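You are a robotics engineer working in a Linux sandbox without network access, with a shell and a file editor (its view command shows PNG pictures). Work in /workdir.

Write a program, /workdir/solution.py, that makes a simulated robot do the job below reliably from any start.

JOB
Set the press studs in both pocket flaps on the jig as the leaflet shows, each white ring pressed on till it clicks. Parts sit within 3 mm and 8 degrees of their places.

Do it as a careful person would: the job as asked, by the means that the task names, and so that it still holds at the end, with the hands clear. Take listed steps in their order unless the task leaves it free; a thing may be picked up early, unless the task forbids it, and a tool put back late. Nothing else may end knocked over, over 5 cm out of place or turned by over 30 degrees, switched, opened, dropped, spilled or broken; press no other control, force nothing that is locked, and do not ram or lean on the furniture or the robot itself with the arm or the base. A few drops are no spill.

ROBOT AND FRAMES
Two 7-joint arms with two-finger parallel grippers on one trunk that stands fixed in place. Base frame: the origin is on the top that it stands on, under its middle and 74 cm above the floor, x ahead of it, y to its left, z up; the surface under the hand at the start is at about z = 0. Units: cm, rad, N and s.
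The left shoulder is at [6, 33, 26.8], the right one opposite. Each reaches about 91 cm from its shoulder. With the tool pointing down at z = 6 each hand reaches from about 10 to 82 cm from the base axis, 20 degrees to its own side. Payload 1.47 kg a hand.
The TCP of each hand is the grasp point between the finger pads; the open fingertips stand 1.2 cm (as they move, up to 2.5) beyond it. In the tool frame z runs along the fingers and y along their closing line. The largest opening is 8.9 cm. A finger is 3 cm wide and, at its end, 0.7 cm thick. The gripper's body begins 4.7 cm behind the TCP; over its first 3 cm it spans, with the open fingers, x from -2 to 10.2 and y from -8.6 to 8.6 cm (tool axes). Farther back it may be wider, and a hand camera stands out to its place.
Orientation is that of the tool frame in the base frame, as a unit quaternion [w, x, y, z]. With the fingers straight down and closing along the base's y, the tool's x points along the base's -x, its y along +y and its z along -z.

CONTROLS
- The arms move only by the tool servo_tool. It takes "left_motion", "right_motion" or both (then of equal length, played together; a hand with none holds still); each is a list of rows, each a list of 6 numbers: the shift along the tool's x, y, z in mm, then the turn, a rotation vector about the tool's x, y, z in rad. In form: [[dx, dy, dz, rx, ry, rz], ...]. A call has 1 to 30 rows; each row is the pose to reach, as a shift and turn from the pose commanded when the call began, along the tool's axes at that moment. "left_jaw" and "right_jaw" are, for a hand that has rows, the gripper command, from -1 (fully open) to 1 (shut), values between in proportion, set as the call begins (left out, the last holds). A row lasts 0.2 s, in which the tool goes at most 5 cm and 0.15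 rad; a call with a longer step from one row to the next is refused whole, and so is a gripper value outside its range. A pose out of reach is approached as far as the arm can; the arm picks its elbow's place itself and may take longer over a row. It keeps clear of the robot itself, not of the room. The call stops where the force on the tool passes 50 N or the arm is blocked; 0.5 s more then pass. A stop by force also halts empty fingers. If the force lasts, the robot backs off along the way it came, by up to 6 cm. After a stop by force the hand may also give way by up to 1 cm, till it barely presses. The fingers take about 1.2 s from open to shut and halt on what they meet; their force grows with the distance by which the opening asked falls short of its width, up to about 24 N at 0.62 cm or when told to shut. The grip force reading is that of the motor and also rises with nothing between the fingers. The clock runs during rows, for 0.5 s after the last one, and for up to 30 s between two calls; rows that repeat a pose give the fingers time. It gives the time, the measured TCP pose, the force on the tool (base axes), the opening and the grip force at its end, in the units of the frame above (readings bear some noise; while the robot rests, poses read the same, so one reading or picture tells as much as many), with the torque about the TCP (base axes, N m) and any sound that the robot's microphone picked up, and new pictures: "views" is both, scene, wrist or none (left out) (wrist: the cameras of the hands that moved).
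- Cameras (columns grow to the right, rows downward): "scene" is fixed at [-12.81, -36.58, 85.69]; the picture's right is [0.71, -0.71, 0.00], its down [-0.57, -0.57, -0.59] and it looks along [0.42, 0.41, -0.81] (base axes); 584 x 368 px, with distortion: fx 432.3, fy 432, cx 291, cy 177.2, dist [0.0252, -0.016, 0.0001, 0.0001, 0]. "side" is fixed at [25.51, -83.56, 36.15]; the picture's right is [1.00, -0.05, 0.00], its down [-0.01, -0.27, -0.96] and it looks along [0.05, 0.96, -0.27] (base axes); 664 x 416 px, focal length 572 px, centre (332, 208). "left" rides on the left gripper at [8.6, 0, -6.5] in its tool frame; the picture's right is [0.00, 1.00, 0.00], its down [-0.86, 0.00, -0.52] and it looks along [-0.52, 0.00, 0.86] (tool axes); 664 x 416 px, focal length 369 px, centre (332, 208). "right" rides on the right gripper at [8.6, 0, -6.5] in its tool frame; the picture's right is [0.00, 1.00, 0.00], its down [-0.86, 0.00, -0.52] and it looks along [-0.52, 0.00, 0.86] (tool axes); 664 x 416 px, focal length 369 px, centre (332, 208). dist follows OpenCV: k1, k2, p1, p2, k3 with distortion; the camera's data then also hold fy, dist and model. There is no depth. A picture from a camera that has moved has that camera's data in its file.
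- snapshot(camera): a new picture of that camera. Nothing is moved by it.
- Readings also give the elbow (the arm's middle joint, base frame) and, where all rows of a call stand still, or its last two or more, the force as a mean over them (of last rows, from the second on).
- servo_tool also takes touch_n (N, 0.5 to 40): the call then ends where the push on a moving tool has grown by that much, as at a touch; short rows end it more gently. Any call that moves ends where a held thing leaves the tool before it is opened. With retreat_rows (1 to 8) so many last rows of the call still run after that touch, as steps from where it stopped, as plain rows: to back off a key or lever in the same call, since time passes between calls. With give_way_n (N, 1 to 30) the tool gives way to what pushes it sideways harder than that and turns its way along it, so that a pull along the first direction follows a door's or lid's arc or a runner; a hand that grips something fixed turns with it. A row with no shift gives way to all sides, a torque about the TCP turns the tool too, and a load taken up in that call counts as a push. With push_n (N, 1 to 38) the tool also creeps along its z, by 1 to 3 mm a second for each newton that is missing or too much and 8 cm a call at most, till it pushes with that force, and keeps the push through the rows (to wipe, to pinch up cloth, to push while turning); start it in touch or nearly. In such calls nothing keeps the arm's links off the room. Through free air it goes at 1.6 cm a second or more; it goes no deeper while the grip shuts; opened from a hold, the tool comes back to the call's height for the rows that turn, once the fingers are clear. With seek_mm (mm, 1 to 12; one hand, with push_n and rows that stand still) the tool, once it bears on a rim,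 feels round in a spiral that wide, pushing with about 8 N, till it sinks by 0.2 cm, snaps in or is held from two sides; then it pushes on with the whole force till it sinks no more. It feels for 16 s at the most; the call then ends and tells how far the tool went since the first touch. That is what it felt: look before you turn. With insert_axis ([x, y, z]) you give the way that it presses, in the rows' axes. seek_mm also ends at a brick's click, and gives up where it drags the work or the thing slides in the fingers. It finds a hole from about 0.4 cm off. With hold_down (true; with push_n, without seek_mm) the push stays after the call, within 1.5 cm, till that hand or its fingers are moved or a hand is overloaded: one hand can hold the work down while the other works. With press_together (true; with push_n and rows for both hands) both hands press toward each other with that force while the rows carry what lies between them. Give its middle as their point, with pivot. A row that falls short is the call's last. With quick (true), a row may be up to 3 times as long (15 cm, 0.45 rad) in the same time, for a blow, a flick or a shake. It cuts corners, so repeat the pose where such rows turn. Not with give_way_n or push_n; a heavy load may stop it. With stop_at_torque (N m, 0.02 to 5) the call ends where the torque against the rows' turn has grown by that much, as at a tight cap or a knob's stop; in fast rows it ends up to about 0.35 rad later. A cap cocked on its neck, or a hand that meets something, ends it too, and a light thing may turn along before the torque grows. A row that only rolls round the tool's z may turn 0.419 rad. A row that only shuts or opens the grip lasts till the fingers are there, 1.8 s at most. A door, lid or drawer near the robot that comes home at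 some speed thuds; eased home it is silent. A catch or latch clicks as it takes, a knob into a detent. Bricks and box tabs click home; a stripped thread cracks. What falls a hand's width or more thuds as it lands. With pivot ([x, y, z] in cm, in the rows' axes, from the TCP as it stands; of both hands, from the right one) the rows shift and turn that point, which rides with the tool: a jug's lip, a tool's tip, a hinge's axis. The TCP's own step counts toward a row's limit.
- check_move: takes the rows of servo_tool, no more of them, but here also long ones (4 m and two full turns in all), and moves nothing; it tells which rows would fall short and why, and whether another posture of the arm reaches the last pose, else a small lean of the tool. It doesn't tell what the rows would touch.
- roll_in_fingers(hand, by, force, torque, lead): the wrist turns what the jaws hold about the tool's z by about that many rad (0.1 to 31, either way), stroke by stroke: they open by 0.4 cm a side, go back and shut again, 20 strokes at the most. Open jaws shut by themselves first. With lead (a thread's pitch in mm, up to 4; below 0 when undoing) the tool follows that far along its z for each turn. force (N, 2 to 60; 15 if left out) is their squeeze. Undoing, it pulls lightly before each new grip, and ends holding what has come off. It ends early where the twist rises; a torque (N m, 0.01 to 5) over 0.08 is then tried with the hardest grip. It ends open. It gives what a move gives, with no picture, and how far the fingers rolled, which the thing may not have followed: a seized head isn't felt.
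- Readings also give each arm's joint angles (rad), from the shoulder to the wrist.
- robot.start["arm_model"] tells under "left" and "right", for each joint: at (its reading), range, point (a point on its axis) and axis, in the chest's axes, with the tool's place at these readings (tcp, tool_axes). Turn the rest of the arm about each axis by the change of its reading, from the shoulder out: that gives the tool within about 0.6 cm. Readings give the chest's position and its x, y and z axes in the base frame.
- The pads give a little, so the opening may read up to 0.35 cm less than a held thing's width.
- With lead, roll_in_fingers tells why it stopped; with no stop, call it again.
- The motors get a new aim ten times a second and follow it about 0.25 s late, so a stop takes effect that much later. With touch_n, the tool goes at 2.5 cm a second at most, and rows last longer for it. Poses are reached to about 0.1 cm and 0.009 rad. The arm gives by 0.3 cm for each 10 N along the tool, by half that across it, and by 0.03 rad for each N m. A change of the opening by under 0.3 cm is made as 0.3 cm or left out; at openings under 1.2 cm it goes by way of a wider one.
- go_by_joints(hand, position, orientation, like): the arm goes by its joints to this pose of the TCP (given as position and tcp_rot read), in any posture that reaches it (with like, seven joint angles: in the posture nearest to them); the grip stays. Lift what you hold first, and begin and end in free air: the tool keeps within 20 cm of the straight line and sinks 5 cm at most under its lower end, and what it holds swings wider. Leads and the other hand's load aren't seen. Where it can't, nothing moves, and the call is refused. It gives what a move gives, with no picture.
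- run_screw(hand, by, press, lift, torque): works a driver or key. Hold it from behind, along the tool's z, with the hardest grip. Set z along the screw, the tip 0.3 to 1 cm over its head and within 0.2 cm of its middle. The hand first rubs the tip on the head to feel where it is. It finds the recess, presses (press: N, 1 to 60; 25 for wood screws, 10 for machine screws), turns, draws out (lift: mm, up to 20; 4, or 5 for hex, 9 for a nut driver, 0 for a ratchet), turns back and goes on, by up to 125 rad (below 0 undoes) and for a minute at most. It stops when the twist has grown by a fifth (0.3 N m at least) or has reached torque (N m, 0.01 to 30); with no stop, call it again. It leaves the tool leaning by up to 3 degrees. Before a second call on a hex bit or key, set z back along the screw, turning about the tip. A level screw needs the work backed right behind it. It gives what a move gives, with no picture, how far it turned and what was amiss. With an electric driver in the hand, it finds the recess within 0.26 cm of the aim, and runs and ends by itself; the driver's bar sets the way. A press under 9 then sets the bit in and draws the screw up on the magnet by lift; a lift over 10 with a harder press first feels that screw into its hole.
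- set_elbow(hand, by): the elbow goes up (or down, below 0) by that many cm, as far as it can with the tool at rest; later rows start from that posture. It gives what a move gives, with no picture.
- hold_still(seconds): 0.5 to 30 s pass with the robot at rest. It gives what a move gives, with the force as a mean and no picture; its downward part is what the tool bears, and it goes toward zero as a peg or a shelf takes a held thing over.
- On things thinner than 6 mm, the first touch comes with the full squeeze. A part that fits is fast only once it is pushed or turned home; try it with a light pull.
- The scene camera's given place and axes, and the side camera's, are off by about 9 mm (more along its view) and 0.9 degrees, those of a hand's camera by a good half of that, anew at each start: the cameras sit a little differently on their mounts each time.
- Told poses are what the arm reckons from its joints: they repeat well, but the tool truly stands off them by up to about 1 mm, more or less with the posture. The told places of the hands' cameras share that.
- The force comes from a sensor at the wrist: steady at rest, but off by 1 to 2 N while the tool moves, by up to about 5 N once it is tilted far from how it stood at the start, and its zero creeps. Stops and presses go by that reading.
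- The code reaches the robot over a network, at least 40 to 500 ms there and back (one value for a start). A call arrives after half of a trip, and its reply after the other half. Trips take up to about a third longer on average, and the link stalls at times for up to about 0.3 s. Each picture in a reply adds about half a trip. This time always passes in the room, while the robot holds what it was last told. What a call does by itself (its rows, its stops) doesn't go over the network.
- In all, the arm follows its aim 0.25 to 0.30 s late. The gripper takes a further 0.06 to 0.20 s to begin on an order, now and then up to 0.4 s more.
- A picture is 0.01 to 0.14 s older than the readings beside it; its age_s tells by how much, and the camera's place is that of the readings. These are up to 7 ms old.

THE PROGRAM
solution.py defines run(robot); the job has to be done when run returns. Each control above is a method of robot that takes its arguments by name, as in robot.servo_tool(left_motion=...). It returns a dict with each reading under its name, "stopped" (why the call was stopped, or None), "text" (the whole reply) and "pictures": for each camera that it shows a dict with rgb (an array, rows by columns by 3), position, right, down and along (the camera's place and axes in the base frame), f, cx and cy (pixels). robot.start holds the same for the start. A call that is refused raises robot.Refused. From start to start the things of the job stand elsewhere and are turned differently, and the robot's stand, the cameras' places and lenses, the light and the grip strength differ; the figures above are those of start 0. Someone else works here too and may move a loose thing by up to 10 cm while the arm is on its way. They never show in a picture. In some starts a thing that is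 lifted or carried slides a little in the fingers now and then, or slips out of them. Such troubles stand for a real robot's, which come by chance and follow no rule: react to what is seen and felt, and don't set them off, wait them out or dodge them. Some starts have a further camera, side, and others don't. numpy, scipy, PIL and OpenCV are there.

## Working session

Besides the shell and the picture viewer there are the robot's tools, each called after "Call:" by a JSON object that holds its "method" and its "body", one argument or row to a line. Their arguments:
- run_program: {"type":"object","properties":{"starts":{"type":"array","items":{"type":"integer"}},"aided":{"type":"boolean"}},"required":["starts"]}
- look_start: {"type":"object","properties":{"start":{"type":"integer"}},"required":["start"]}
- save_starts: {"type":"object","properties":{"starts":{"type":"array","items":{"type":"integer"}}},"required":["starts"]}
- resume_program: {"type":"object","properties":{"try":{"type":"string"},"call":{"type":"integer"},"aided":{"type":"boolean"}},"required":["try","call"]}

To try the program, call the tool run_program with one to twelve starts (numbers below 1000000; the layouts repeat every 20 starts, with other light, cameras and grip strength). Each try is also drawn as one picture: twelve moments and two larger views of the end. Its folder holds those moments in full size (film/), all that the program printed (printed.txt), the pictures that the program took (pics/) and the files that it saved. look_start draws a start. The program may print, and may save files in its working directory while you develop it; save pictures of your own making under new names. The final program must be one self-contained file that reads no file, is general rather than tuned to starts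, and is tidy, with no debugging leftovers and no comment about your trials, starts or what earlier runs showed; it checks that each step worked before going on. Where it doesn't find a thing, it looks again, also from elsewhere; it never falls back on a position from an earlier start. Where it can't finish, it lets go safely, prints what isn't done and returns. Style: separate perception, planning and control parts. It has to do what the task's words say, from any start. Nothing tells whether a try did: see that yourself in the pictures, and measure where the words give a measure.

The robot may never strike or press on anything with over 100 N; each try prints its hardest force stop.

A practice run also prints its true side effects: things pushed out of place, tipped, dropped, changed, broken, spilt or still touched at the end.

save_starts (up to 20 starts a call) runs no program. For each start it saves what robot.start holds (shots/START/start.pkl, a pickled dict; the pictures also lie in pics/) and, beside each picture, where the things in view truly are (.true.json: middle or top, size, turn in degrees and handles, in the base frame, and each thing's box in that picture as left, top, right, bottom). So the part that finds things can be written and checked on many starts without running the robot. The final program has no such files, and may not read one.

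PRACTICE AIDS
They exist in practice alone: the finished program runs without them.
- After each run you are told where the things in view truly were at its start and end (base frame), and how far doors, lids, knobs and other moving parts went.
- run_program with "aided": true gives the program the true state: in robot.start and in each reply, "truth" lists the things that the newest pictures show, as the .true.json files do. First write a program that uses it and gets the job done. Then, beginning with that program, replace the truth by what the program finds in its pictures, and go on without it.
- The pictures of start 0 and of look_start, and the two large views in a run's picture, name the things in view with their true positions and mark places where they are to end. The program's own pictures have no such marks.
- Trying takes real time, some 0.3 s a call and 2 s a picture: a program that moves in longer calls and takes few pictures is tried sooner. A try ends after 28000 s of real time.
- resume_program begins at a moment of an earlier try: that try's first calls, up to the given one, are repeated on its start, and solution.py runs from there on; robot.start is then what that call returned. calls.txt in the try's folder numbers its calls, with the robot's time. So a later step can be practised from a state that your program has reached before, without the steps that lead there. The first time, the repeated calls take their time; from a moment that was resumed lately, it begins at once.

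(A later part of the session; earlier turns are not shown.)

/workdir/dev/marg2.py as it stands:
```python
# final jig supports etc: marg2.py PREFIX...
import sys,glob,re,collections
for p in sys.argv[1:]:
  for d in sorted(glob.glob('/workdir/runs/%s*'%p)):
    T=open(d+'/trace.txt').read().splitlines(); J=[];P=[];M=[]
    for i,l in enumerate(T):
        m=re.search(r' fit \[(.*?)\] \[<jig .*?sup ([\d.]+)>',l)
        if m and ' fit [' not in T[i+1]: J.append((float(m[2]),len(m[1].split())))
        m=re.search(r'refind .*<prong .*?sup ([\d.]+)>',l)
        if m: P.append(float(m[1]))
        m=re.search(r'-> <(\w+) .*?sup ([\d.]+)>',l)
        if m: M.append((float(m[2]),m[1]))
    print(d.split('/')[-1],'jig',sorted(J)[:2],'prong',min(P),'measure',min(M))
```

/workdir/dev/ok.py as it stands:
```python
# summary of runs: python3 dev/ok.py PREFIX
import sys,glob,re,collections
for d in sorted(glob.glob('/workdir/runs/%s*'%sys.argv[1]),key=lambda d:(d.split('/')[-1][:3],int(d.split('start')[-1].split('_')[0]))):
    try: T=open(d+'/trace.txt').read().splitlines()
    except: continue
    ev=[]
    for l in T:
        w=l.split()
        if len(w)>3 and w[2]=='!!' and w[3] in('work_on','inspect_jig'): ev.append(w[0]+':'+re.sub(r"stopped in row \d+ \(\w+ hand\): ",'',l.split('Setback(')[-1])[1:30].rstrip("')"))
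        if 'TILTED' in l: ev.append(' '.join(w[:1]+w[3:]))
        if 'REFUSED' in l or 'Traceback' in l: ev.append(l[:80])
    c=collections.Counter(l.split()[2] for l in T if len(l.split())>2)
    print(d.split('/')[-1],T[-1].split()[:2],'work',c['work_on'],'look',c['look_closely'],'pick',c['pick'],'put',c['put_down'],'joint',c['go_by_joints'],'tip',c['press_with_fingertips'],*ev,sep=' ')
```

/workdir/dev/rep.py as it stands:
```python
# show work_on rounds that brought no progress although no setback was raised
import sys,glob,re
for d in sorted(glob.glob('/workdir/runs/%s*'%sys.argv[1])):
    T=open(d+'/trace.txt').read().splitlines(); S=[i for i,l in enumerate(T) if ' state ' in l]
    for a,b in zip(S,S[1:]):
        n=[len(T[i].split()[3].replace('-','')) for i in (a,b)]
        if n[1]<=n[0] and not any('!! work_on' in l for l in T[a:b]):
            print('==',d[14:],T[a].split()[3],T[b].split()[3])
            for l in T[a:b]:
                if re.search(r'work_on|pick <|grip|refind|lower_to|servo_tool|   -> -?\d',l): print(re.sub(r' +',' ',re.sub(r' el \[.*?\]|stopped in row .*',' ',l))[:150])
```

Call:
{"method": "run_program", "body": {
  "starts": [121,122,123,124,125,126,127,128,129,130,131,132]
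}}

```text
start 121: the program ran to its end; ended at 560 s after 341 calls; force stops 0; side effects: none; picture: runs/039_start121/film.png
truly, at the start (base frame, cm): sewn pocket flap middle [37.2, 14.5, 2.4], turned -87.0 degrees; sewn pocket flap middle [37.2, -23.5, 2.4], turned -93.0 degrees; stud cap middle [23.3, 14.8, 1.6], turned -80.0 degrees; stud cap middle [11.7, 8.9, 0.7], turned 110.0 degrees; stud cap middle [29.5, 12.4, 1.6], turned -6.0 degrees; stud cap middle [43.0, -5.5, 1.6], turned 173.0 degrees; stud ring middle [20.7, -20.0, 1.9], turned -90.0 degrees; stud ring middle [20.7, -26.0, 1.9], turned -90.0 degrees; stud ring middle [26.7, -20.0, 1.9], turned -90.0 degrees; stud ring middle [26.7, -26.0, 1.9], turned -90.0 degrees; press stud leaflet middle [58.7, -4.5, 13.3], turned -90.0 degrees; press stud board middle [31.2, -4.5, 1.2], turned -90.0 degrees; stud jig middle [26.2, -4.5, 2.5], turned -90.0 degrees
truly, at the end (base frame, cm): sewn pocket flap middle [22.2, -4.4, 3.8], turned -90.0 degrees; sewn pocket flap middle [30.7, -4.5, 3.8], turned -90.0 degrees; stud cap middle [21.0, -1.2, 4.0], turned -41.0 degrees; stud cap middle [21.0, -7.6, 4.0], turned -169.0 degrees; stud cap middle [29.5, -7.7, 4.0], turned 27.0 degrees; stud cap middle [29.5, -1.3, 4.0], turned -117.0 degrees; stud ring middle [21.0, -1.2, 4.3], turned -90.0 degrees; stud ring middle [21.0, -7.6, 4.3], turned -88.0 degrees; stud ring middle [29.5, -1.3, 4.3], turned -88.0 degrees; stud ring middle [29.5, -7.7, 4.3], turned -90.0 degrees; stud jig middle [26.2, -4.5, 2.5], turned -90.0 degrees; press stud board middle [31.2, -4.5, 1.2], turned -90.0 degrees; press stud leaflet middle [58.7, -4.5, 13.3], turned -90.0 degrees
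All four press studs are set.

start 122: the program ran to its end; ended at 484 s after 294 calls; force stops 0; side effects: none; picture: runs/039_start122/film.png
truly, at the start (base frame, cm): sewn pocket flap middle [42.2, 19.5, 2.4], turned -87.0 degrees; sewn pocket flap middle [42.2, -18.5, 2.4], turned -93.0 degrees; stud cap middle [18.5, -0.7, 0.7], turned -18.0 degrees; stud cap middle [28.6, 27.6, 1.6], turned -31.0 degrees; stud cap middle [49.3, 17.0, 1.6], turned 178.0 degrees; stud cap middle [49.3, 10.3, 1.6], turned 168.0 degrees; stud ring middle [25.7, -15.0, 1.9], turned -90.0 degrees; stud ring middle [25.7, -21.0, 1.9], turned -90.0 degrees; stud ring middle [31.7, -15.0, 1.9], turned -90.0 degrees; stud ring middle [31.7, -21.0, 1.9], turned -90.0 degrees; press stud leaflet middle [63.5, 1.5, 13.3], turned -90.0 degrees; press stud board middle [36.2, 0.5, 1.2], turned -90.0 degrees; stud jig middle [31.2, 0.5, 2.5], turned -90.0 degrees
truly, at the end (base frame, cm): sewn pocket flap middle [35.7, 0.6, 3.8], turned -90.0 degrees; sewn pocket flap middle [27.2, 0.5, 3.8], turned -91.0 degrees; stud cap middle [26.0, -2.7, 4.0], turned 131.0 degrees; stud cap middle [26.0, 3.7, 4.0], turned 11.0 degrees; stud cap middle [34.5, -2.7, 4.0], turned -130.0 degrees; stud cap middle [34.5, 3.7, 4.0], turned -132.0 degrees; stud ring middle [34.5, -2.7, 4.3], turned -90.0 degrees; stud ring middle [26.0, -2.7, 4.3], turned -95.0 degrees; stud ring middle [34.5, 3.7, 4.3], turned -86.0 degrees; stud ring middle [26.0, 3.7, 4.3], turned -92.0 degrees; stud jig middle [31.2, 0.5, 2.5], turned -90.0 degrees; press stud board middle [36.2, 0.5, 1.2], turned -90.0 degrees; press stud leaflet middle [63.5, 1.5, 13.3], turned -90.0 degrees
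All four press studs are set.

start 123: the program ran to its end; ended at 547 s after 309 calls; force stops 0; side effects: none; picture: runs/039_start123/film.png
truly, at the start (base frame, cm): sewn pocket flap middle [37.2, 14.5, 2.4], turned -87.0 degrees; sewn pocket flap middle [37.2, -23.5, 2.4], turned -93.0 degrees; stud cap middle [17.7, 16.0, 1.6], turned -172.0 degrees; stud cap middle [25.0, 17.5, 1.6], turned 23.0 degrees; stud cap middle [43.6, -6.1, 1.6], turned -19.0 degrees; stud cap middle [38.8, 1.9, 1.6], turned 1.0 degrees; stud ring middle [20.7, -20.0, 1.9], turned -90.0 degrees; stud ring middle [20.7, -26.0, 1.9], turned -90.0 degrees; stud ring middle [26.7, -20.0, 1.9], turned -90.0 degrees; stud ring middle [26.7, -26.0, 1.9], turned -90.0 degrees; press stud leaflet middle [59.1, -3.1, 13.3], turned -90.0 degrees; press stud board middle [31.2, -4.5, 1.2], turned -90.0 degrees; stud jig middle [26.2, -4.5, 2.5], turned -90.0 degrees
truly, at the end (base frame, cm): sewn pocket flap middle [30.6, -4.5, 3.8], turned -90.0 degrees; sewn pocket flap middle [22.1, -4.5, 3.8], turned -90.0 degrees; stud cap middle [21.0, -7.7, 4.0], turned -132.0 degrees; stud cap middle [20.9, -1.3, 4.0], turned -149.0 degrees; stud cap middle [29.5, -7.7, 4.0], turned 43.0 degrees; stud cap middle [29.4, -1.3, 4.0], turned 62.0 degrees; stud ring middle [20.9, -1.3, 4.3], turned -90.0 degrees; stud ring middle [21.0, -7.7, 4.3], turned -88.0 degrees; stud ring middle [29.4, -1.3, 4.3], turned -87.0 degrees; stud ring middle [29.5, -7.7, 4.3], turned -90.0 degrees; stud jig middle [26.2, -4.5, 2.5], turned -90.0 degrees; press stud board middle [31.2, -4.5, 1.2], turned -90.0 degrees; press stud leaflet middle [59.1, -3.1, 13.3], turned -90.0 degrees
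All four press studs are set.

start 124: the program ran to its end; ended at 631 s after 356 calls; force stops 0; side effects: none; picture: runs/039_start124/film.png
truly, at the start (base frame, cm): sewn pocket flap middle [42.2, 14.5, 2.4], turned -87.0 degrees; sewn pocket flap middle [42.2, -23.5, 2.4], turned -93.0 degrees; stud cap middle [25.4, 23.8, 1.6], turned -54.0 degrees; stud cap middle [19.3, 17.8, 1.0], turned 156.0 degrees; stud cap middle [50.7, 14.2, 1.6], turned 30.0 degrees; stud cap middle [32.5, 15.8, 2.0], turned 32.0 degrees; stud ring middle [25.7, -20.0, 1.9], turned -90.0 degrees; stud ring middle [25.7, -26.0, 1.9], turned -90.0 degrees; stud ring middle [31.7, -20.0, 1.9], turned -90.0 degrees; stud ring middle [31.7, -26.0, 1.9], turned -90.0 degrees; stud jig middle [31.2, -4.5, 2.5], turned -90.0 degrees; press stud board middle [36.2, -4.5, 1.2], turned -90.0 degrees; press stud leaflet middle [63.7, -3.7, 13.3], turned -91.0 degrees
truly, at the end (base frame, cm): sewn pocket flap middle [35.7, -4.4, 3.8], turned -90.0 degrees; sewn pocket flap middle [27.2, -4.4, 3.8], turned -90.0 degrees; stud cap middle [26.0, -7.7, 4.0], turned -17.0 degrees; stud cap middle [26.0, -1.3, 4.0], turned -124.0 degrees; stud cap middle [34.5, -7.6, 4.0], turned 68.0 degrees; stud cap middle [34.4, -1.2, 4.0], turned 131.0 degrees; stud ring middle [34.5, -7.6, 4.3], turned -88.0 degrees; stud ring middle [26.0, -7.7, 4.3], turned -90.0 degrees; stud ring middle [34.4, -1.2, 4.3], turned -90.0 degrees; stud ring middle [26.0, -1.3, 4.3], turned -90.0 degrees; stud jig middle [31.2, -4.5, 2.5], turned -90.0 degrees; press stud board middle [36.2, -4.5, 1.2], turned -90.0 degrees; press stud leaflet middle [63.7, -3.7, 13.3], turned -91.0 degrees
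All four press studs are set.

start 125: the program ran to its end; ended at 547 s after 319 calls; force stops 0; side effects: none; picture: runs/039_start125/film.png
truly, at the start (base frame, cm): sewn pocket flap middle [42.2, 9.5, 2.4], turned -87.0 degrees; sewn pocket flap middle [42.2, -28.5, 2.4], turned -93.0 degrees; stud cap middle [16.5, 13.7, 0.7], turned 118.0 degrees; stud cap middle [21.3, -25.9, 1.6], turned 101.0 degrees; stud cap middle [49.1, 1.1, 1.6], turned 167.0 degrees; stud cap middle [46.3, -15.8, 1.6], turned 68.0 degrees; stud ring middle [25.7, -25.0, 1.9], turned -90.0 degrees; stud ring middle [25.7, -31.0, 1.9], turned -90.0 degrees; stud ring middle [31.7, -25.0, 1.9], turned -90.0 degrees; stud ring middle [31.7, -31.0, 1.9], turned -90.0 degrees; press stud leaflet middle [63.8, -8.7, 13.3], turned -89.0 degrees; press stud board middle [36.2, -9.5, 1.2], turned -90.0 degrees; stud jig middle [31.2, -9.5, 2.5], turned -90.0 degrees
truly, at the end (base frame, cm): sewn pocket flap middle [35.6, -9.4, 3.8], turned -90.0 degrees; sewn pocket flap middle [27.2, -9.5, 3.8], turned -90.0 degrees; stud cap middle [26.0, -12.7, 4.0], turned 140.0 degrees; stud cap middle [34.3, -12.7, 4.0], turned -78.0 degrees; stud cap middle [34.4, -6.3, 4.0], turned -135.0 degrees; stud cap middle [26.0, -6.3, 4.0], turned 147.0 degrees; stud ring middle [34.3, -12.7, 4.3], turned -87.0 degrees; stud ring middle [26.0, -12.7, 4.3], turned -90.0 degrees; stud ring middle [34.4, -6.3, 4.3], turned -93.0 degrees; stud ring middle [26.0, -6.3, 4.3], turned -87.0 degrees; stud jig middle [31.2, -9.5, 2.5], turned -90.0 degrees; press stud board middle [36.2, -9.5, 1.2], turned -90.0 degrees; press stud leaflet middle [63.8, -8.7, 13.3], turned -89.0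 degrees
All four press studs are set.

start 126: the program ran to its end; ended at 497 s after 331 calls; force stops 0; side effects: none; picture: runs/039_start126/film.png
truly, at the start (base frame, cm): sewn pocket flap middle [37.2, 19.5, 2.4], turned -87.0 degrees; sewn pocket flap middle [37.2, -18.5, 2.4], turned -93.0 degrees; stud cap middle [17.1, 21.7, 1.6], turned 28.0 degrees; stud cap middle [13.4, 5.0, 0.7], turned 39.0 degrees; stud cap middle [28.6, 20.8, 1.6], turned 140.0 degrees; stud cap middle [44.8, 6.1, 1.6], turned 151.0 degrees; stud ring middle [20.7, -15.0, 1.9], turned -90.0 degrees; stud ring middle [20.7, -21.0, 1.9], turned -90.0 degrees; stud ring middle [26.7, -15.0, 1.9], turned -90.0 degrees; stud ring middle [26.7, -21.0, 1.9], turned -90.0 degrees; press stud leaflet middle [58.6, -0.2, 13.3], turned -90.0 degrees; press stud board middle [31.2, 0.5, 1.2], turned -90.0 degrees; stud jig middle [26.2, 0.5, 2.5], turned -90.0 degrees
truly, at the end (base frame, cm): sewn pocket flap middle [30.6, 0.5, 3.8], turned -90.0 degrees; sewn pocket flap middle [22.2, 0.6, 3.8], turned -90.0 degrees; stud cap middle [21.0, -2.6, 4.0], turned -112.0 degrees; stud cap middle [21.0, 3.8, 4.0], turned 179.0 degrees; stud cap middle [29.5, -2.7, 4.0], turned 177.0 degrees; stud cap middle [29.4, 3.7, 4.0], turned -148.0 degrees; stud ring middle [29.5, -2.7, 4.3], turned -90.0 degrees; stud ring middle [21.0, -2.6, 4.3], turned -90.0 degrees; stud ring middle [29.4, 3.7, 4.3], turned -86.0 degrees; stud ring middle [21.0, 3.8, 4.3], turned -94.0 degrees; stud jig middle [26.2, 0.5, 2.5], turned -90.0 degrees; press stud board middle [31.2, 0.5, 1.2], turned -90.0 degrees; press stud leaflet middle [58.6, -0.2, 13.3], turned -90.0 degrees
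All four press studs are set.

start 127: the program ran to its end; ended at 595 s after 323 calls; force stops 0; side effects: none; picture: runs/039_start127/film.png
truly, at the start (base frame, cm): sewn pocket flap middle [42.2, 19.5, 2.4], turned -87.0 degrees; sewn pocket flap middle [42.2, -18.5, 2.4], turned -93.0 degrees; stud cap middle [16.1, 10.9, 0.7], turned 63.0 degrees; stud cap middle [31.1, 24.2, 1.6], turned -145.0 degrees; stud cap middle [43.3, 9.8, 1.6], turned -74.0 degrees; stud cap middle [32.1, 20.2, 1.9], turned -92.0 degrees; stud ring middle [25.7, -15.0, 1.9], turned -90.0 degrees; stud ring middle [25.7, -21.0, 1.9], turned -90.0 degrees; stud ring middle [31.7, -15.0, 1.9], turned -90.0 degrees; stud ring middle [31.7, -21.0, 1.9], turned -90.0 degrees; press stud leaflet middle [63.7, 0.5, 13.3], turned -90.0 degrees; press stud board middle [36.2, 0.5, 1.2], turned -90.0 degrees; stud jig middle [31.2, 0.5, 2.5], turned -90.0 degrees
truly, at the end (base frame, cm): sewn pocket flap middle [27.3, 0.6, 3.8], turned -90.0 degrees; sewn pocket flap middle [35.6, 0.6, 3.8], turned -90.0 degrees; stud cap middle [26.0, -2.6, 4.0], turned 94.0 degrees; stud cap middle [26.1, 3.8, 4.0], turned 75.0 degrees; stud cap middle [34.4, 3.8, 4.0], turned -16.0 degrees; stud cap middle [34.4, -2.6, 4.0], turned 23.0 degrees; stud ring middle [34.4, -2.6, 4.3], turned -90.0 degrees; stud ring middle [26.0, -2.6, 4.3], turned -90.0 degrees; stud ring middle [34.4, 3.8, 4.3], turned -89.0 degrees; stud ring middle [26.1, 3.8, 4.3], turned -90.0 degrees; stud jig middle [31.2, 0.5, 2.5], turned -90.0 degrees; press stud board middle [36.2, 0.5, 1.2], turned -90.0 degrees; press stud leaflet middle [63.7, 0.5, 13.3], turned -90.0 degrees
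All four press studs are set.

start 128: the program ran to its end; ended at 555 s after 340 calls; force stops 0; side effects: none; picture: runs/039_start128/film.png
truly, at the start (base frame, cm): sewn pocket flap middle [37.2, 9.5, 2.4], turned -87.0 degrees; sewn pocket flap middle [37.2, -28.5, 2.4], turned -93.0 degrees; stud cap middle [24.2, 10.3, 1.6], turned -81.0 degrees; stud cap middle [13.3, 14.8, 0.5], turned 174.0 degrees; stud cap middle [40.0, -0.7, 1.6], turned 66.0 degrees; stud cap middle [28.2, -20.8, 1.6], turned -39.0 degrees; stud ring middle [20.7, -25.0, 1.9], turned -90.0 degrees; stud ring middle [20.7, -31.0, 1.9], turned -90.0 degrees; stud ring middle [26.7, -25.0, 1.9], turned -90.0 degrees; stud ring middle [26.7, -31.0, 1.9], turned -90.0 degrees; press stud leaflet middle [59.0, -9.8, 13.3], turned -91.0 degrees; press stud board middle [31.2, -9.5, 1.2], turned -90.0 degrees; stud jig middle [26.2, -9.5, 2.5], turned -90.0 degrees
truly, at the end (base frame, cm): sewn pocket flap middle [22.3, -9.4, 3.8], turned -89.0 degrees; sewn pocket flap middle [30.7, -9.5, 3.8], turned -90.0 degrees; stud cap middle [21.0, -6.2, 4.0], turned -41.0 degrees; stud cap middle [21.1, -12.6, 4.0], turned 122.0 degrees; stud cap middle [29.5, -12.7, 4.0], turned 114.0 degrees; stud cap middle [29.5, -6.3, 4.0], turned 36.0 degrees; stud ring middle [21.0, -6.2, 4.3], turned -92.0 degrees; stud ring middle [21.1, -12.6, 4.3], turned -90.0 degrees; stud ring middle [29.5, -6.3, 4.3], turned -89.0 degrees; stud ring middle [29.5, -12.7, 4.3], turned -88.0 degrees; stud jig middle [26.2, -9.5, 2.5], turned -90.0 degrees; press stud board middle [31.2, -9.5, 1.2], turned -90.0 degrees; press stud leaflet middle [59.0, -9.8, 13.3], turned -91.0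 degrees
All four press studs are set.

start 129: the program ran to its end; ended at 508 s after 353 calls; force stops 0; side effects: none; picture: runs/039_start129/film.png
truly, at the start (base frame, cm): sewn pocket flap middle [42.2, 9.5, 2.4], turned -87.0 degrees; sewn pocket flap middle [42.2, -28.5, 2.4], turned -93.0 degrees; stud cap middle [19.2, 16.7, 1.0], turned 154.0 degrees; stud cap middle [16.5, -15.0, 0.7], turned 130.0 degrees; stud cap middle [44.5, -2.3, 1.6], turned 98.0 degrees; stud cap middle [46.0, -17.8, 1.6], turned 83.0 degrees; stud ring middle [25.7, -25.0, 1.9], turned -90.0 degrees; stud ring middle [25.7, -31.0, 1.9], turned -90.0 degrees; stud ring middle [31.7, -25.0, 1.9], turned -90.0 degrees; stud ring middle [31.7, -31.0, 1.9], turned -90.0 degrees; press stud leaflet middle [63.6, -8.2, 13.3], turned -90.0 degrees; press stud board middle [36.2, -9.5, 1.2], turned -90.0 degrees; stud jig middle [31.2, -9.5, 2.5], turned -90.0 degrees
truly, at the end (base frame, cm): sewn pocket flap middle [35.7, -9.5, 3.8], turned -90.0 degrees; sewn pocket flap middle [27.2, -9.5, 3.8], turned -90.0 degrees; stud cap middle [26.0, -6.3, 4.0], turned -1.0 degrees; stud cap middle [34.5, -12.7, 4.0], turned 162.0 degrees; stud cap middle [34.5, -6.3, 4.0], turned 157.0 degrees; stud cap middle [26.0, -12.8, 4.0], turned 164.0 degrees; stud ring middle [34.5, -12.7, 4.3], turned -94.0 degrees; stud ring middle [26.0, -12.8, 4.3], turned -90.0 degrees; stud ring middle [34.5, -6.3, 4.3], turned -90.0 degrees; stud ring middle [26.0, -6.3, 4.3], turned -93.0 degrees; stud jig middle [31.2, -9.5, 2.5], turned -90.0 degrees; press stud board middle [36.2, -9.5, 1.2], turned -90.0 degrees; press stud leaflet middle [63.6, -8.2, 13.3], turned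 -90.0 degrees
All four press studs are set.

start 130: the program ran to its end; ended at 478 s after 304 calls; force stops 0; side effects: none; picture: runs/039_start130/film.png
truly, at the start (base frame, cm): sewn pocket flap middle [37.2, 19.5, 2.4], turned -87.0 degrees; sewn pocket flap middle [37.2, -18.5, 2.4], turned -93.0 degrees; stud cap middle [24.1, 22.0, 1.6], turned -56.0 degrees; stud cap middle [16.2, 12.2, 1.6], turned 33.0 degrees; stud cap middle [45.5, 22.3, 1.6], turned 157.0 degrees; stud cap middle [29.8, 13.6, 1.6], turned 16.0 degrees; stud ring middle [20.7, -15.0, 1.9], turned -90.0 degrees; stud ring middle [20.7, -21.0, 1.9], turned -90.0 degrees; stud ring middle [26.7, -15.0, 1.9], turned -90.0 degrees; stud ring middle [26.7, -21.0, 1.9], turned -90.0 degrees; press stud leaflet middle [59.5, -2.2, 13.3], turned -91.0 degrees; stud jig middle [26.2, 0.5, 2.5], turned -90.0 degrees; press stud board middle [31.2, 0.5, 1.2], turned -90.0 degrees
truly, at the end (base frame, cm): sewn pocket flap middle [30.6, 0.6, 3.8], turned -90.0 degrees; sewn pocket flap middle [22.2, 0.4, 3.8], turned -90.0 degrees; stud cap middle [29.4, -2.6, 4.0], turned 31.0 degrees; stud cap middle [21.0, -2.7, 4.0], turned 63.0 degrees; stud cap middle [21.0, 3.6, 4.0], turned -154.0 degrees; stud cap middle [29.4, 3.7, 4.0], turned 55.0 degrees; stud ring middle [29.4, -2.6, 4.3], turned -90.0 degrees; stud ring middle [21.0, -2.7, 4.3], turned -90.0 degrees; stud ring middle [29.4, 3.7, 4.3], turned -92.0 degrees; stud ring middle [21.0, 3.6, 4.3], turned -90.0 degrees; stud jig middle [26.2, 0.5, 2.5], turned -90.0 degrees; press stud board middle [31.2, 0.5, 1.2], turned -90.0 degrees; press stud leaflet middle [59.5, -2.2, 13.3], turned -91.0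 degrees
All four press studs are set.

start 131: the program ran to its end; ended at 609 s after 405 calls; force stops 0; side effects: none; picture: runs/039_start131/film.png
truly, at the start (base frame, cm): sewn pocket flap middle [37.2, 9.5, 2.4], turned -87.0 degrees; sewn pocket flap middle [37.2, -28.5, 2.4], turned -93.0 degrees; stud cap middle [17.9, 2.4, 1.6], turned 131.0 degrees; stud cap middle [24.4, 17.3, 1.6], turned -85.0 degrees; stud cap middle [46.1, 0.0, 1.6], turned 120.0 degrees; stud cap middle [45.7, -12.0, 1.6], turned -176.0 degrees; stud ring middle [20.7, -25.0, 1.9], turned -90.0 degrees; stud ring middle [20.7, -31.0, 1.9], turned -90.0 degrees; stud ring middle [26.7, -25.0, 1.9], turned -90.0 degrees; stud ring middle [26.7, -31.0, 1.9], turned -90.0 degrees; press stud leaflet middle [59.3, -5.9, 13.3], turned -88.0 degrees; press stud board middle [31.2, -9.5, 1.2], turned -90.0 degrees; stud jig middle [26.2, -9.5, 2.5], turned -90.0 degrees
truly, at the end (base frame, cm): sewn pocket flap middle [22.2, -9.4, 3.8], turned -90.0 degrees; sewn pocket flap middle [30.6, -9.6, 3.8], turned -90.0 degrees; stud cap middle [21.0, -6.2, 4.0], turned -164.0 degrees; stud cap middle [21.0, -12.6, 4.0], turned -45.0 degrees; stud cap middle [29.5, -12.8, 4.0], turned 148.0 degrees; stud cap middle [29.4, -6.4, 4.0], turned -90.0 degrees; stud ring middle [21.0, -6.2, 4.3], turned -94.0 degrees; stud ring middle [21.0, -12.6, 4.3], turned -89.0 degrees; stud ring middle [29.4, -6.4, 4.3], turned -90.0 degrees; stud ring middle [29.5, -12.8, 4.3], turned -87.0 degrees; stud jig middle [26.2, -9.5, 2.5], turned -90.0 degrees; press stud board middle [31.2, -9.5, 1.2], turned -90.0 degrees; press stud leaflet middle [59.3, -5.9, 13.3],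 turned -88.0 degrees
Trying again: stopped in row 6 (right hand): the held thing left the tool; the commanded pose is now the measured one
Trying again: stopped in row 6 (right hand): the held thing left the tool; the commanded pose is now the measured one
Trying again: stopped in row 12 (right hand): the held thing left the tool; the commanded pose is now the measured one
All four press studs are set.

start 132: the program ran to its end; ended at 478 s after 317 calls; force stops 0; side effects: none; picture: runs/039_start132/film.png
truly, at the start (base frame, cm): sewn pocket flap middle [42.2, 19.5, 2.4], turned -87.0 degrees; sewn pocket flap middle [42.2, -18.5, 2.4], turned -93.0 degrees; stud cap middle [17.0, 1.0, 0.7], turned -26.0 degrees; stud cap middle [21.5, 13.5, 1.6], turned 137.0 degrees; stud cap middle [48.4, 9.9, 1.6], turned 89.0 degrees; stud cap middle [44.6, 1.2, 1.6], turned -95.0 degrees; stud ring middle [25.7, -15.0, 1.9], turned -90.0 degrees; stud ring middle [25.7, -21.0, 1.9], turned -90.0 degrees; stud ring middle [31.7, -15.0, 1.9], turned -90.0 degrees; stud ring middle [31.7, -21.0, 1.9], turned -90.0 degrees; stud jig middle [31.2, 0.5, 2.5], turned -90.0 degrees; press stud board middle [36.2, 0.5, 1.2], turned -90.0 degrees; press stud leaflet middle [64.8, 0.9, 13.3], turned -91.0 degrees
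truly, at the end (base frame, cm): sewn pocket flap middle [35.7, 0.6, 3.8], turned -90.0 degrees; sewn pocket flap middle [27.3, 0.6, 3.8], turned -90.0 degrees; stud cap middle [26.0, 3.8, 4.0], turned 44.0 degrees; stud cap middle [26.0, -2.7, 4.0], turned 166.0 degrees; stud cap middle [34.5, -2.6, 4.0], turned 142.0 degrees; stud cap middle [34.5, 3.7, 4.0], turned -26.0 degrees; stud ring middle [34.5, -2.6, 4.3], turned -90.0 degrees; stud ring middle [26.0, -2.7, 4.3], turned -93.0 degrees; stud ring middle [34.5, 3.7, 4.3], turned -88.0 degrees; stud ring middle [26.0, 3.8, 4.3], turned -93.0 degrees; stud jig middle [31.2, 0.5, 2.5], turned -90.0 degrees; press stud board middle [36.2, 0.5, 1.2], turned -90.0 degrees; press stud leaflet middle [64.8, 0.9, 13.3], turned -91.0 degrees
Trying again: the cap is not in the fingers
All four press studs are set.
```

```bash
cd /workdir; python dev/ok.py 039; python dev/rep.py 039 | head -40; python dev/marg2.py 039 | cut -c1-80; for d in runs/039_*; do grep -c "snap" $d/trace.txt; done | tr '\n' ' '
```

```text
039_start121 ['340', '556'] work 10 look 11 pick 10 put 0 joint 10 tip 0
039_start122 ['293', '480'] work 10 look 10 pick 10 put 0 joint 4 tip 0
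039_start123 ['308', '543'] work 10 look 10 pick 10 put 0 joint 7 tip 0
039_start124 ['355', '627'] work 10 look 12 pick 12 put 2 joint 5 tip 0
039_start125 ['318', '543'] work 10 look 10 pick 10 put 0 joint 9 tip 0
039_start126 ['330', '494'] work 10 look 11 pick 10 put 0 joint 5 tip 0
039_start127 ['322', '591'] work 10 look 11 pick 11 put 1 joint 5 tip 0
039_start128 ['339', '551'] work 10 look 11 pick 11 put 1 joint 7 tip 0
039_start129 ['352', '504'] work 10 look 11 pick 11 put 1 joint 7 tip 0
039_start130 ['303', '474'] work 10 look 10 pick 10 put 0 joint 5 tip 0
039_start131 ['404', '606'] work 14 look 14 pick 14 put 1 joint 7 tip 0 88:the held thing left the tool; 168:the held thing left the tool; 190:the held thing left the tool;
039_start132 ['316', '474'] work 11 look 11 pick 11 put 0 joint 4 tip 0 32:the cap is not in the fingers
039_start121 jig [(0.93, 5), (0.94, 2)] prong 0.91 measure (0.89, 'ring')
039_start122 jig [(0.92, 2), (0.93, 2)] prong 0.95 measure (0.96, 'ring')
039_start123 jig [(0.88, 2), (0.89, 2)] prong 0.91 measure (0.93, 'flap')
039_start124 jig [(0.89, 5), (0.9, 2)] prong 1.0 measure (0.0, 'cap')
039_start125 jig [(0.81, 2), (0.82, 2)] prong 0.86 measure (0.9, 'ring')
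039_start126 jig [(0.89, 2), (0.9, 2)] prong 1.0 measure (0.95, 'ring')
039_start127 jig [(0.88, 2), (0.9, 2)] prong 0.97 measure (0.0, 'cap')
039_start128 jig [(0.8, 2), (0.81, 2)] prong 0.96 measure (0.0, 'cap')
039_start129 jig [(0.83, 2), (0.84, 2)] prong 1.0 measure (0.0, 'cap')
039_start130 jig [(0.87, 2), (0.87, 2)] prong 0.92 measure (0.94, 'flap')
039_start131 jig [(0.84, 2), (0.85, 5)] prong 0.95 measure (0.0, 'flap')
039_start132 jig [(0.87, 2), (0.88, 2)] prong 1.0 measure (0.98, 'flap')
4 4 4 4 4 4 4 4 4 4 4 4 
```

```bash
cd /workdir; grep -E "work_on|state|put_down|!! pick|!! carry|pick <|lower_to|  -> -?[0-9]" runs/039_start131/trace.txt | awk '$1>80 && $1<300' | cut -c1-140 | sed 's/  */ /g'
```

```text
 83 119 pick <cap [17.97 2.42 1.17] yaw -0 tilt 0.0 sup 1.00> <grasp [18.42 1.64 3.91] y-60 l-0 open 1.6 cost 0.0>
 88 129 !! pick Setback('stopped in row 6 (right hand): the held thing left the tool; the commanded pose is now the measured one')
 88 129 !! work_on Setback('stopped in row 6 (right hand): the held thing left the tool; the commanded pose is now the measured one')
 95 138 state cc-------- jig [26.27 -9.49 0. ] y0 l0 mount [-0.69 0.31 0.17 1.11 -0.47 -1.94]
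 95 138 work_on the near left cap
108 152 pick <cap [18.04 2.38 1.13] yaw -0 tilt 0.0 sup 1.00> <grasp [18.49 1.6 3.88] y-60 l-0 open 1.6 cost 0.0>
115 166 lower_to [21.89 -6.32 6.32] y0 l-0 0.80 0.40
117 171 -> -0.01
124 180 state ccc------- jig [26.25 -9.5 0. ] y0 l0 mount [-0.69 0.31 0.17 1.11 -0.47 -1.94]
124 180 work_on the near right cap
137 196 pick <cap [24.46 17.33 1.17] yaw -0 tilt 0.0 sup 1.00> <grasp [25.15 16.76 3.92] y-40 l-0 open 1.6 cost 0.0>
144 209 lower_to [ 21.98 -12.74 6.3 ] y-1 l-0 0.80 0.40
146 213 -> 0.00
153 222 state cccc------ jig [26.26 -9.5 0. ] y0 l0 mount [-0.69 0.31 0.17 1.11 -0.47 -1.94]
153 222 work_on the near flap
163 234 pick <flap [ 37.27 -28.46 2.43] yaw -3 tilt 0.3 sup 0.94> <grasp [ 37.28 -28.46 3.99] y-93 l-0 open 7.2 cost 0.0>
168 244 !! pick Setback('stopped in row 6 (right hand): the held thing left the tool; the commanded pose is now the measured one')
168 244 !! work_on Setback('stopped in row 6 (right hand): the held thing left the tool; the commanded pose is now the measured one')
174 252 state cccc------ jig [26.27 -9.52 0. ] y0 l0 mount [-0.69 0.31 0.17 1.11 -0.47 -1.94]
174 252 work_on the near flap
184 263 pick <flap [ 37.46 -28.48 2.43] yaw -3 tilt 0.3 sup 0.93> <grasp [ 37.46 -28.48 3.99] y-93 l-0 open 7.2 cost 0.0>
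190 276 !! carry_over Setback('stopped in row 12 (right hand): the held thing left the tool; the commanded pose is now the measured one'
190 276 !! work_on Setback('stopped in row 12 (right hand): the held thing left the tool; the commanded pose is now the measured one')
196 283 state cc-------- jig [26.27 -9.5 0. ] y0 l0 mount [-0.69 0.31 0.17 1.11 -0.47 -1.94]
196 283 work_on the near left cap
206 294 pick <flap [22.93 -9.6 4.51] yaw 1 tilt 6.4 sup 0.82> <grasp [23.1 -9.58 6.06] y-89 l-1 open 7.2 cost 0.0>
211 305 put_down 
222 323 state cccc------ jig [26.27 -9.48 0. ] y0 l0 mount [-0.69 0.31 0.17 1.11 -0.47 -1.94]
222 323 work_on the near flap
232 334 pick <flap [37.25 9.55 2.43] yaw 3 tilt 0.1 sup 0.96> <grasp [37.26 9.55 4. ] y-87 l-0 open 7.2 cost 0.0>
239 349 lower_to [22.19 -9.51 5.36] y-90 l0 1.60 0.10
241 355 -> -0.03
249 365 state ccccf----- jig [26.27 -9.47 0. ] y0 l0 mount [-0.69 0.31 0.17 1.11 -0.47 -1.94]
249 365 work_on the far flap
259 376 pick <flap [ 37.39 -28.43 2.41] yaw -0 tilt 0.2 sup 0.94> <grasp [ 37.39 -28.43 3.97] y-90 l-0 open 7.2 cost 0.0>
266 389 lower_to [30.61 -9.41 5.27] y-90 l-0 1.60 0.10
268 395 -> 0.02
275 404 state ccccff---- jig [26.25 -9.48 0. ] y0 l0 mount [-0.69 0.31 0.17 1.11 -0.47 -1.94]
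275 404 work_on the far left ring
285 415 pick <ring [ 26.79 -25. 1.85] yaw -0 tilt 0.0 sup 0.98> <grasp [ 26.79 -25. 4.18] y-90 l-0 open 3.0 cost 0.0>
292 428 lower_to [29.44 -6.26 6.61] y-90 l-0 1.40 0.20
294 433 -> 0.11
```

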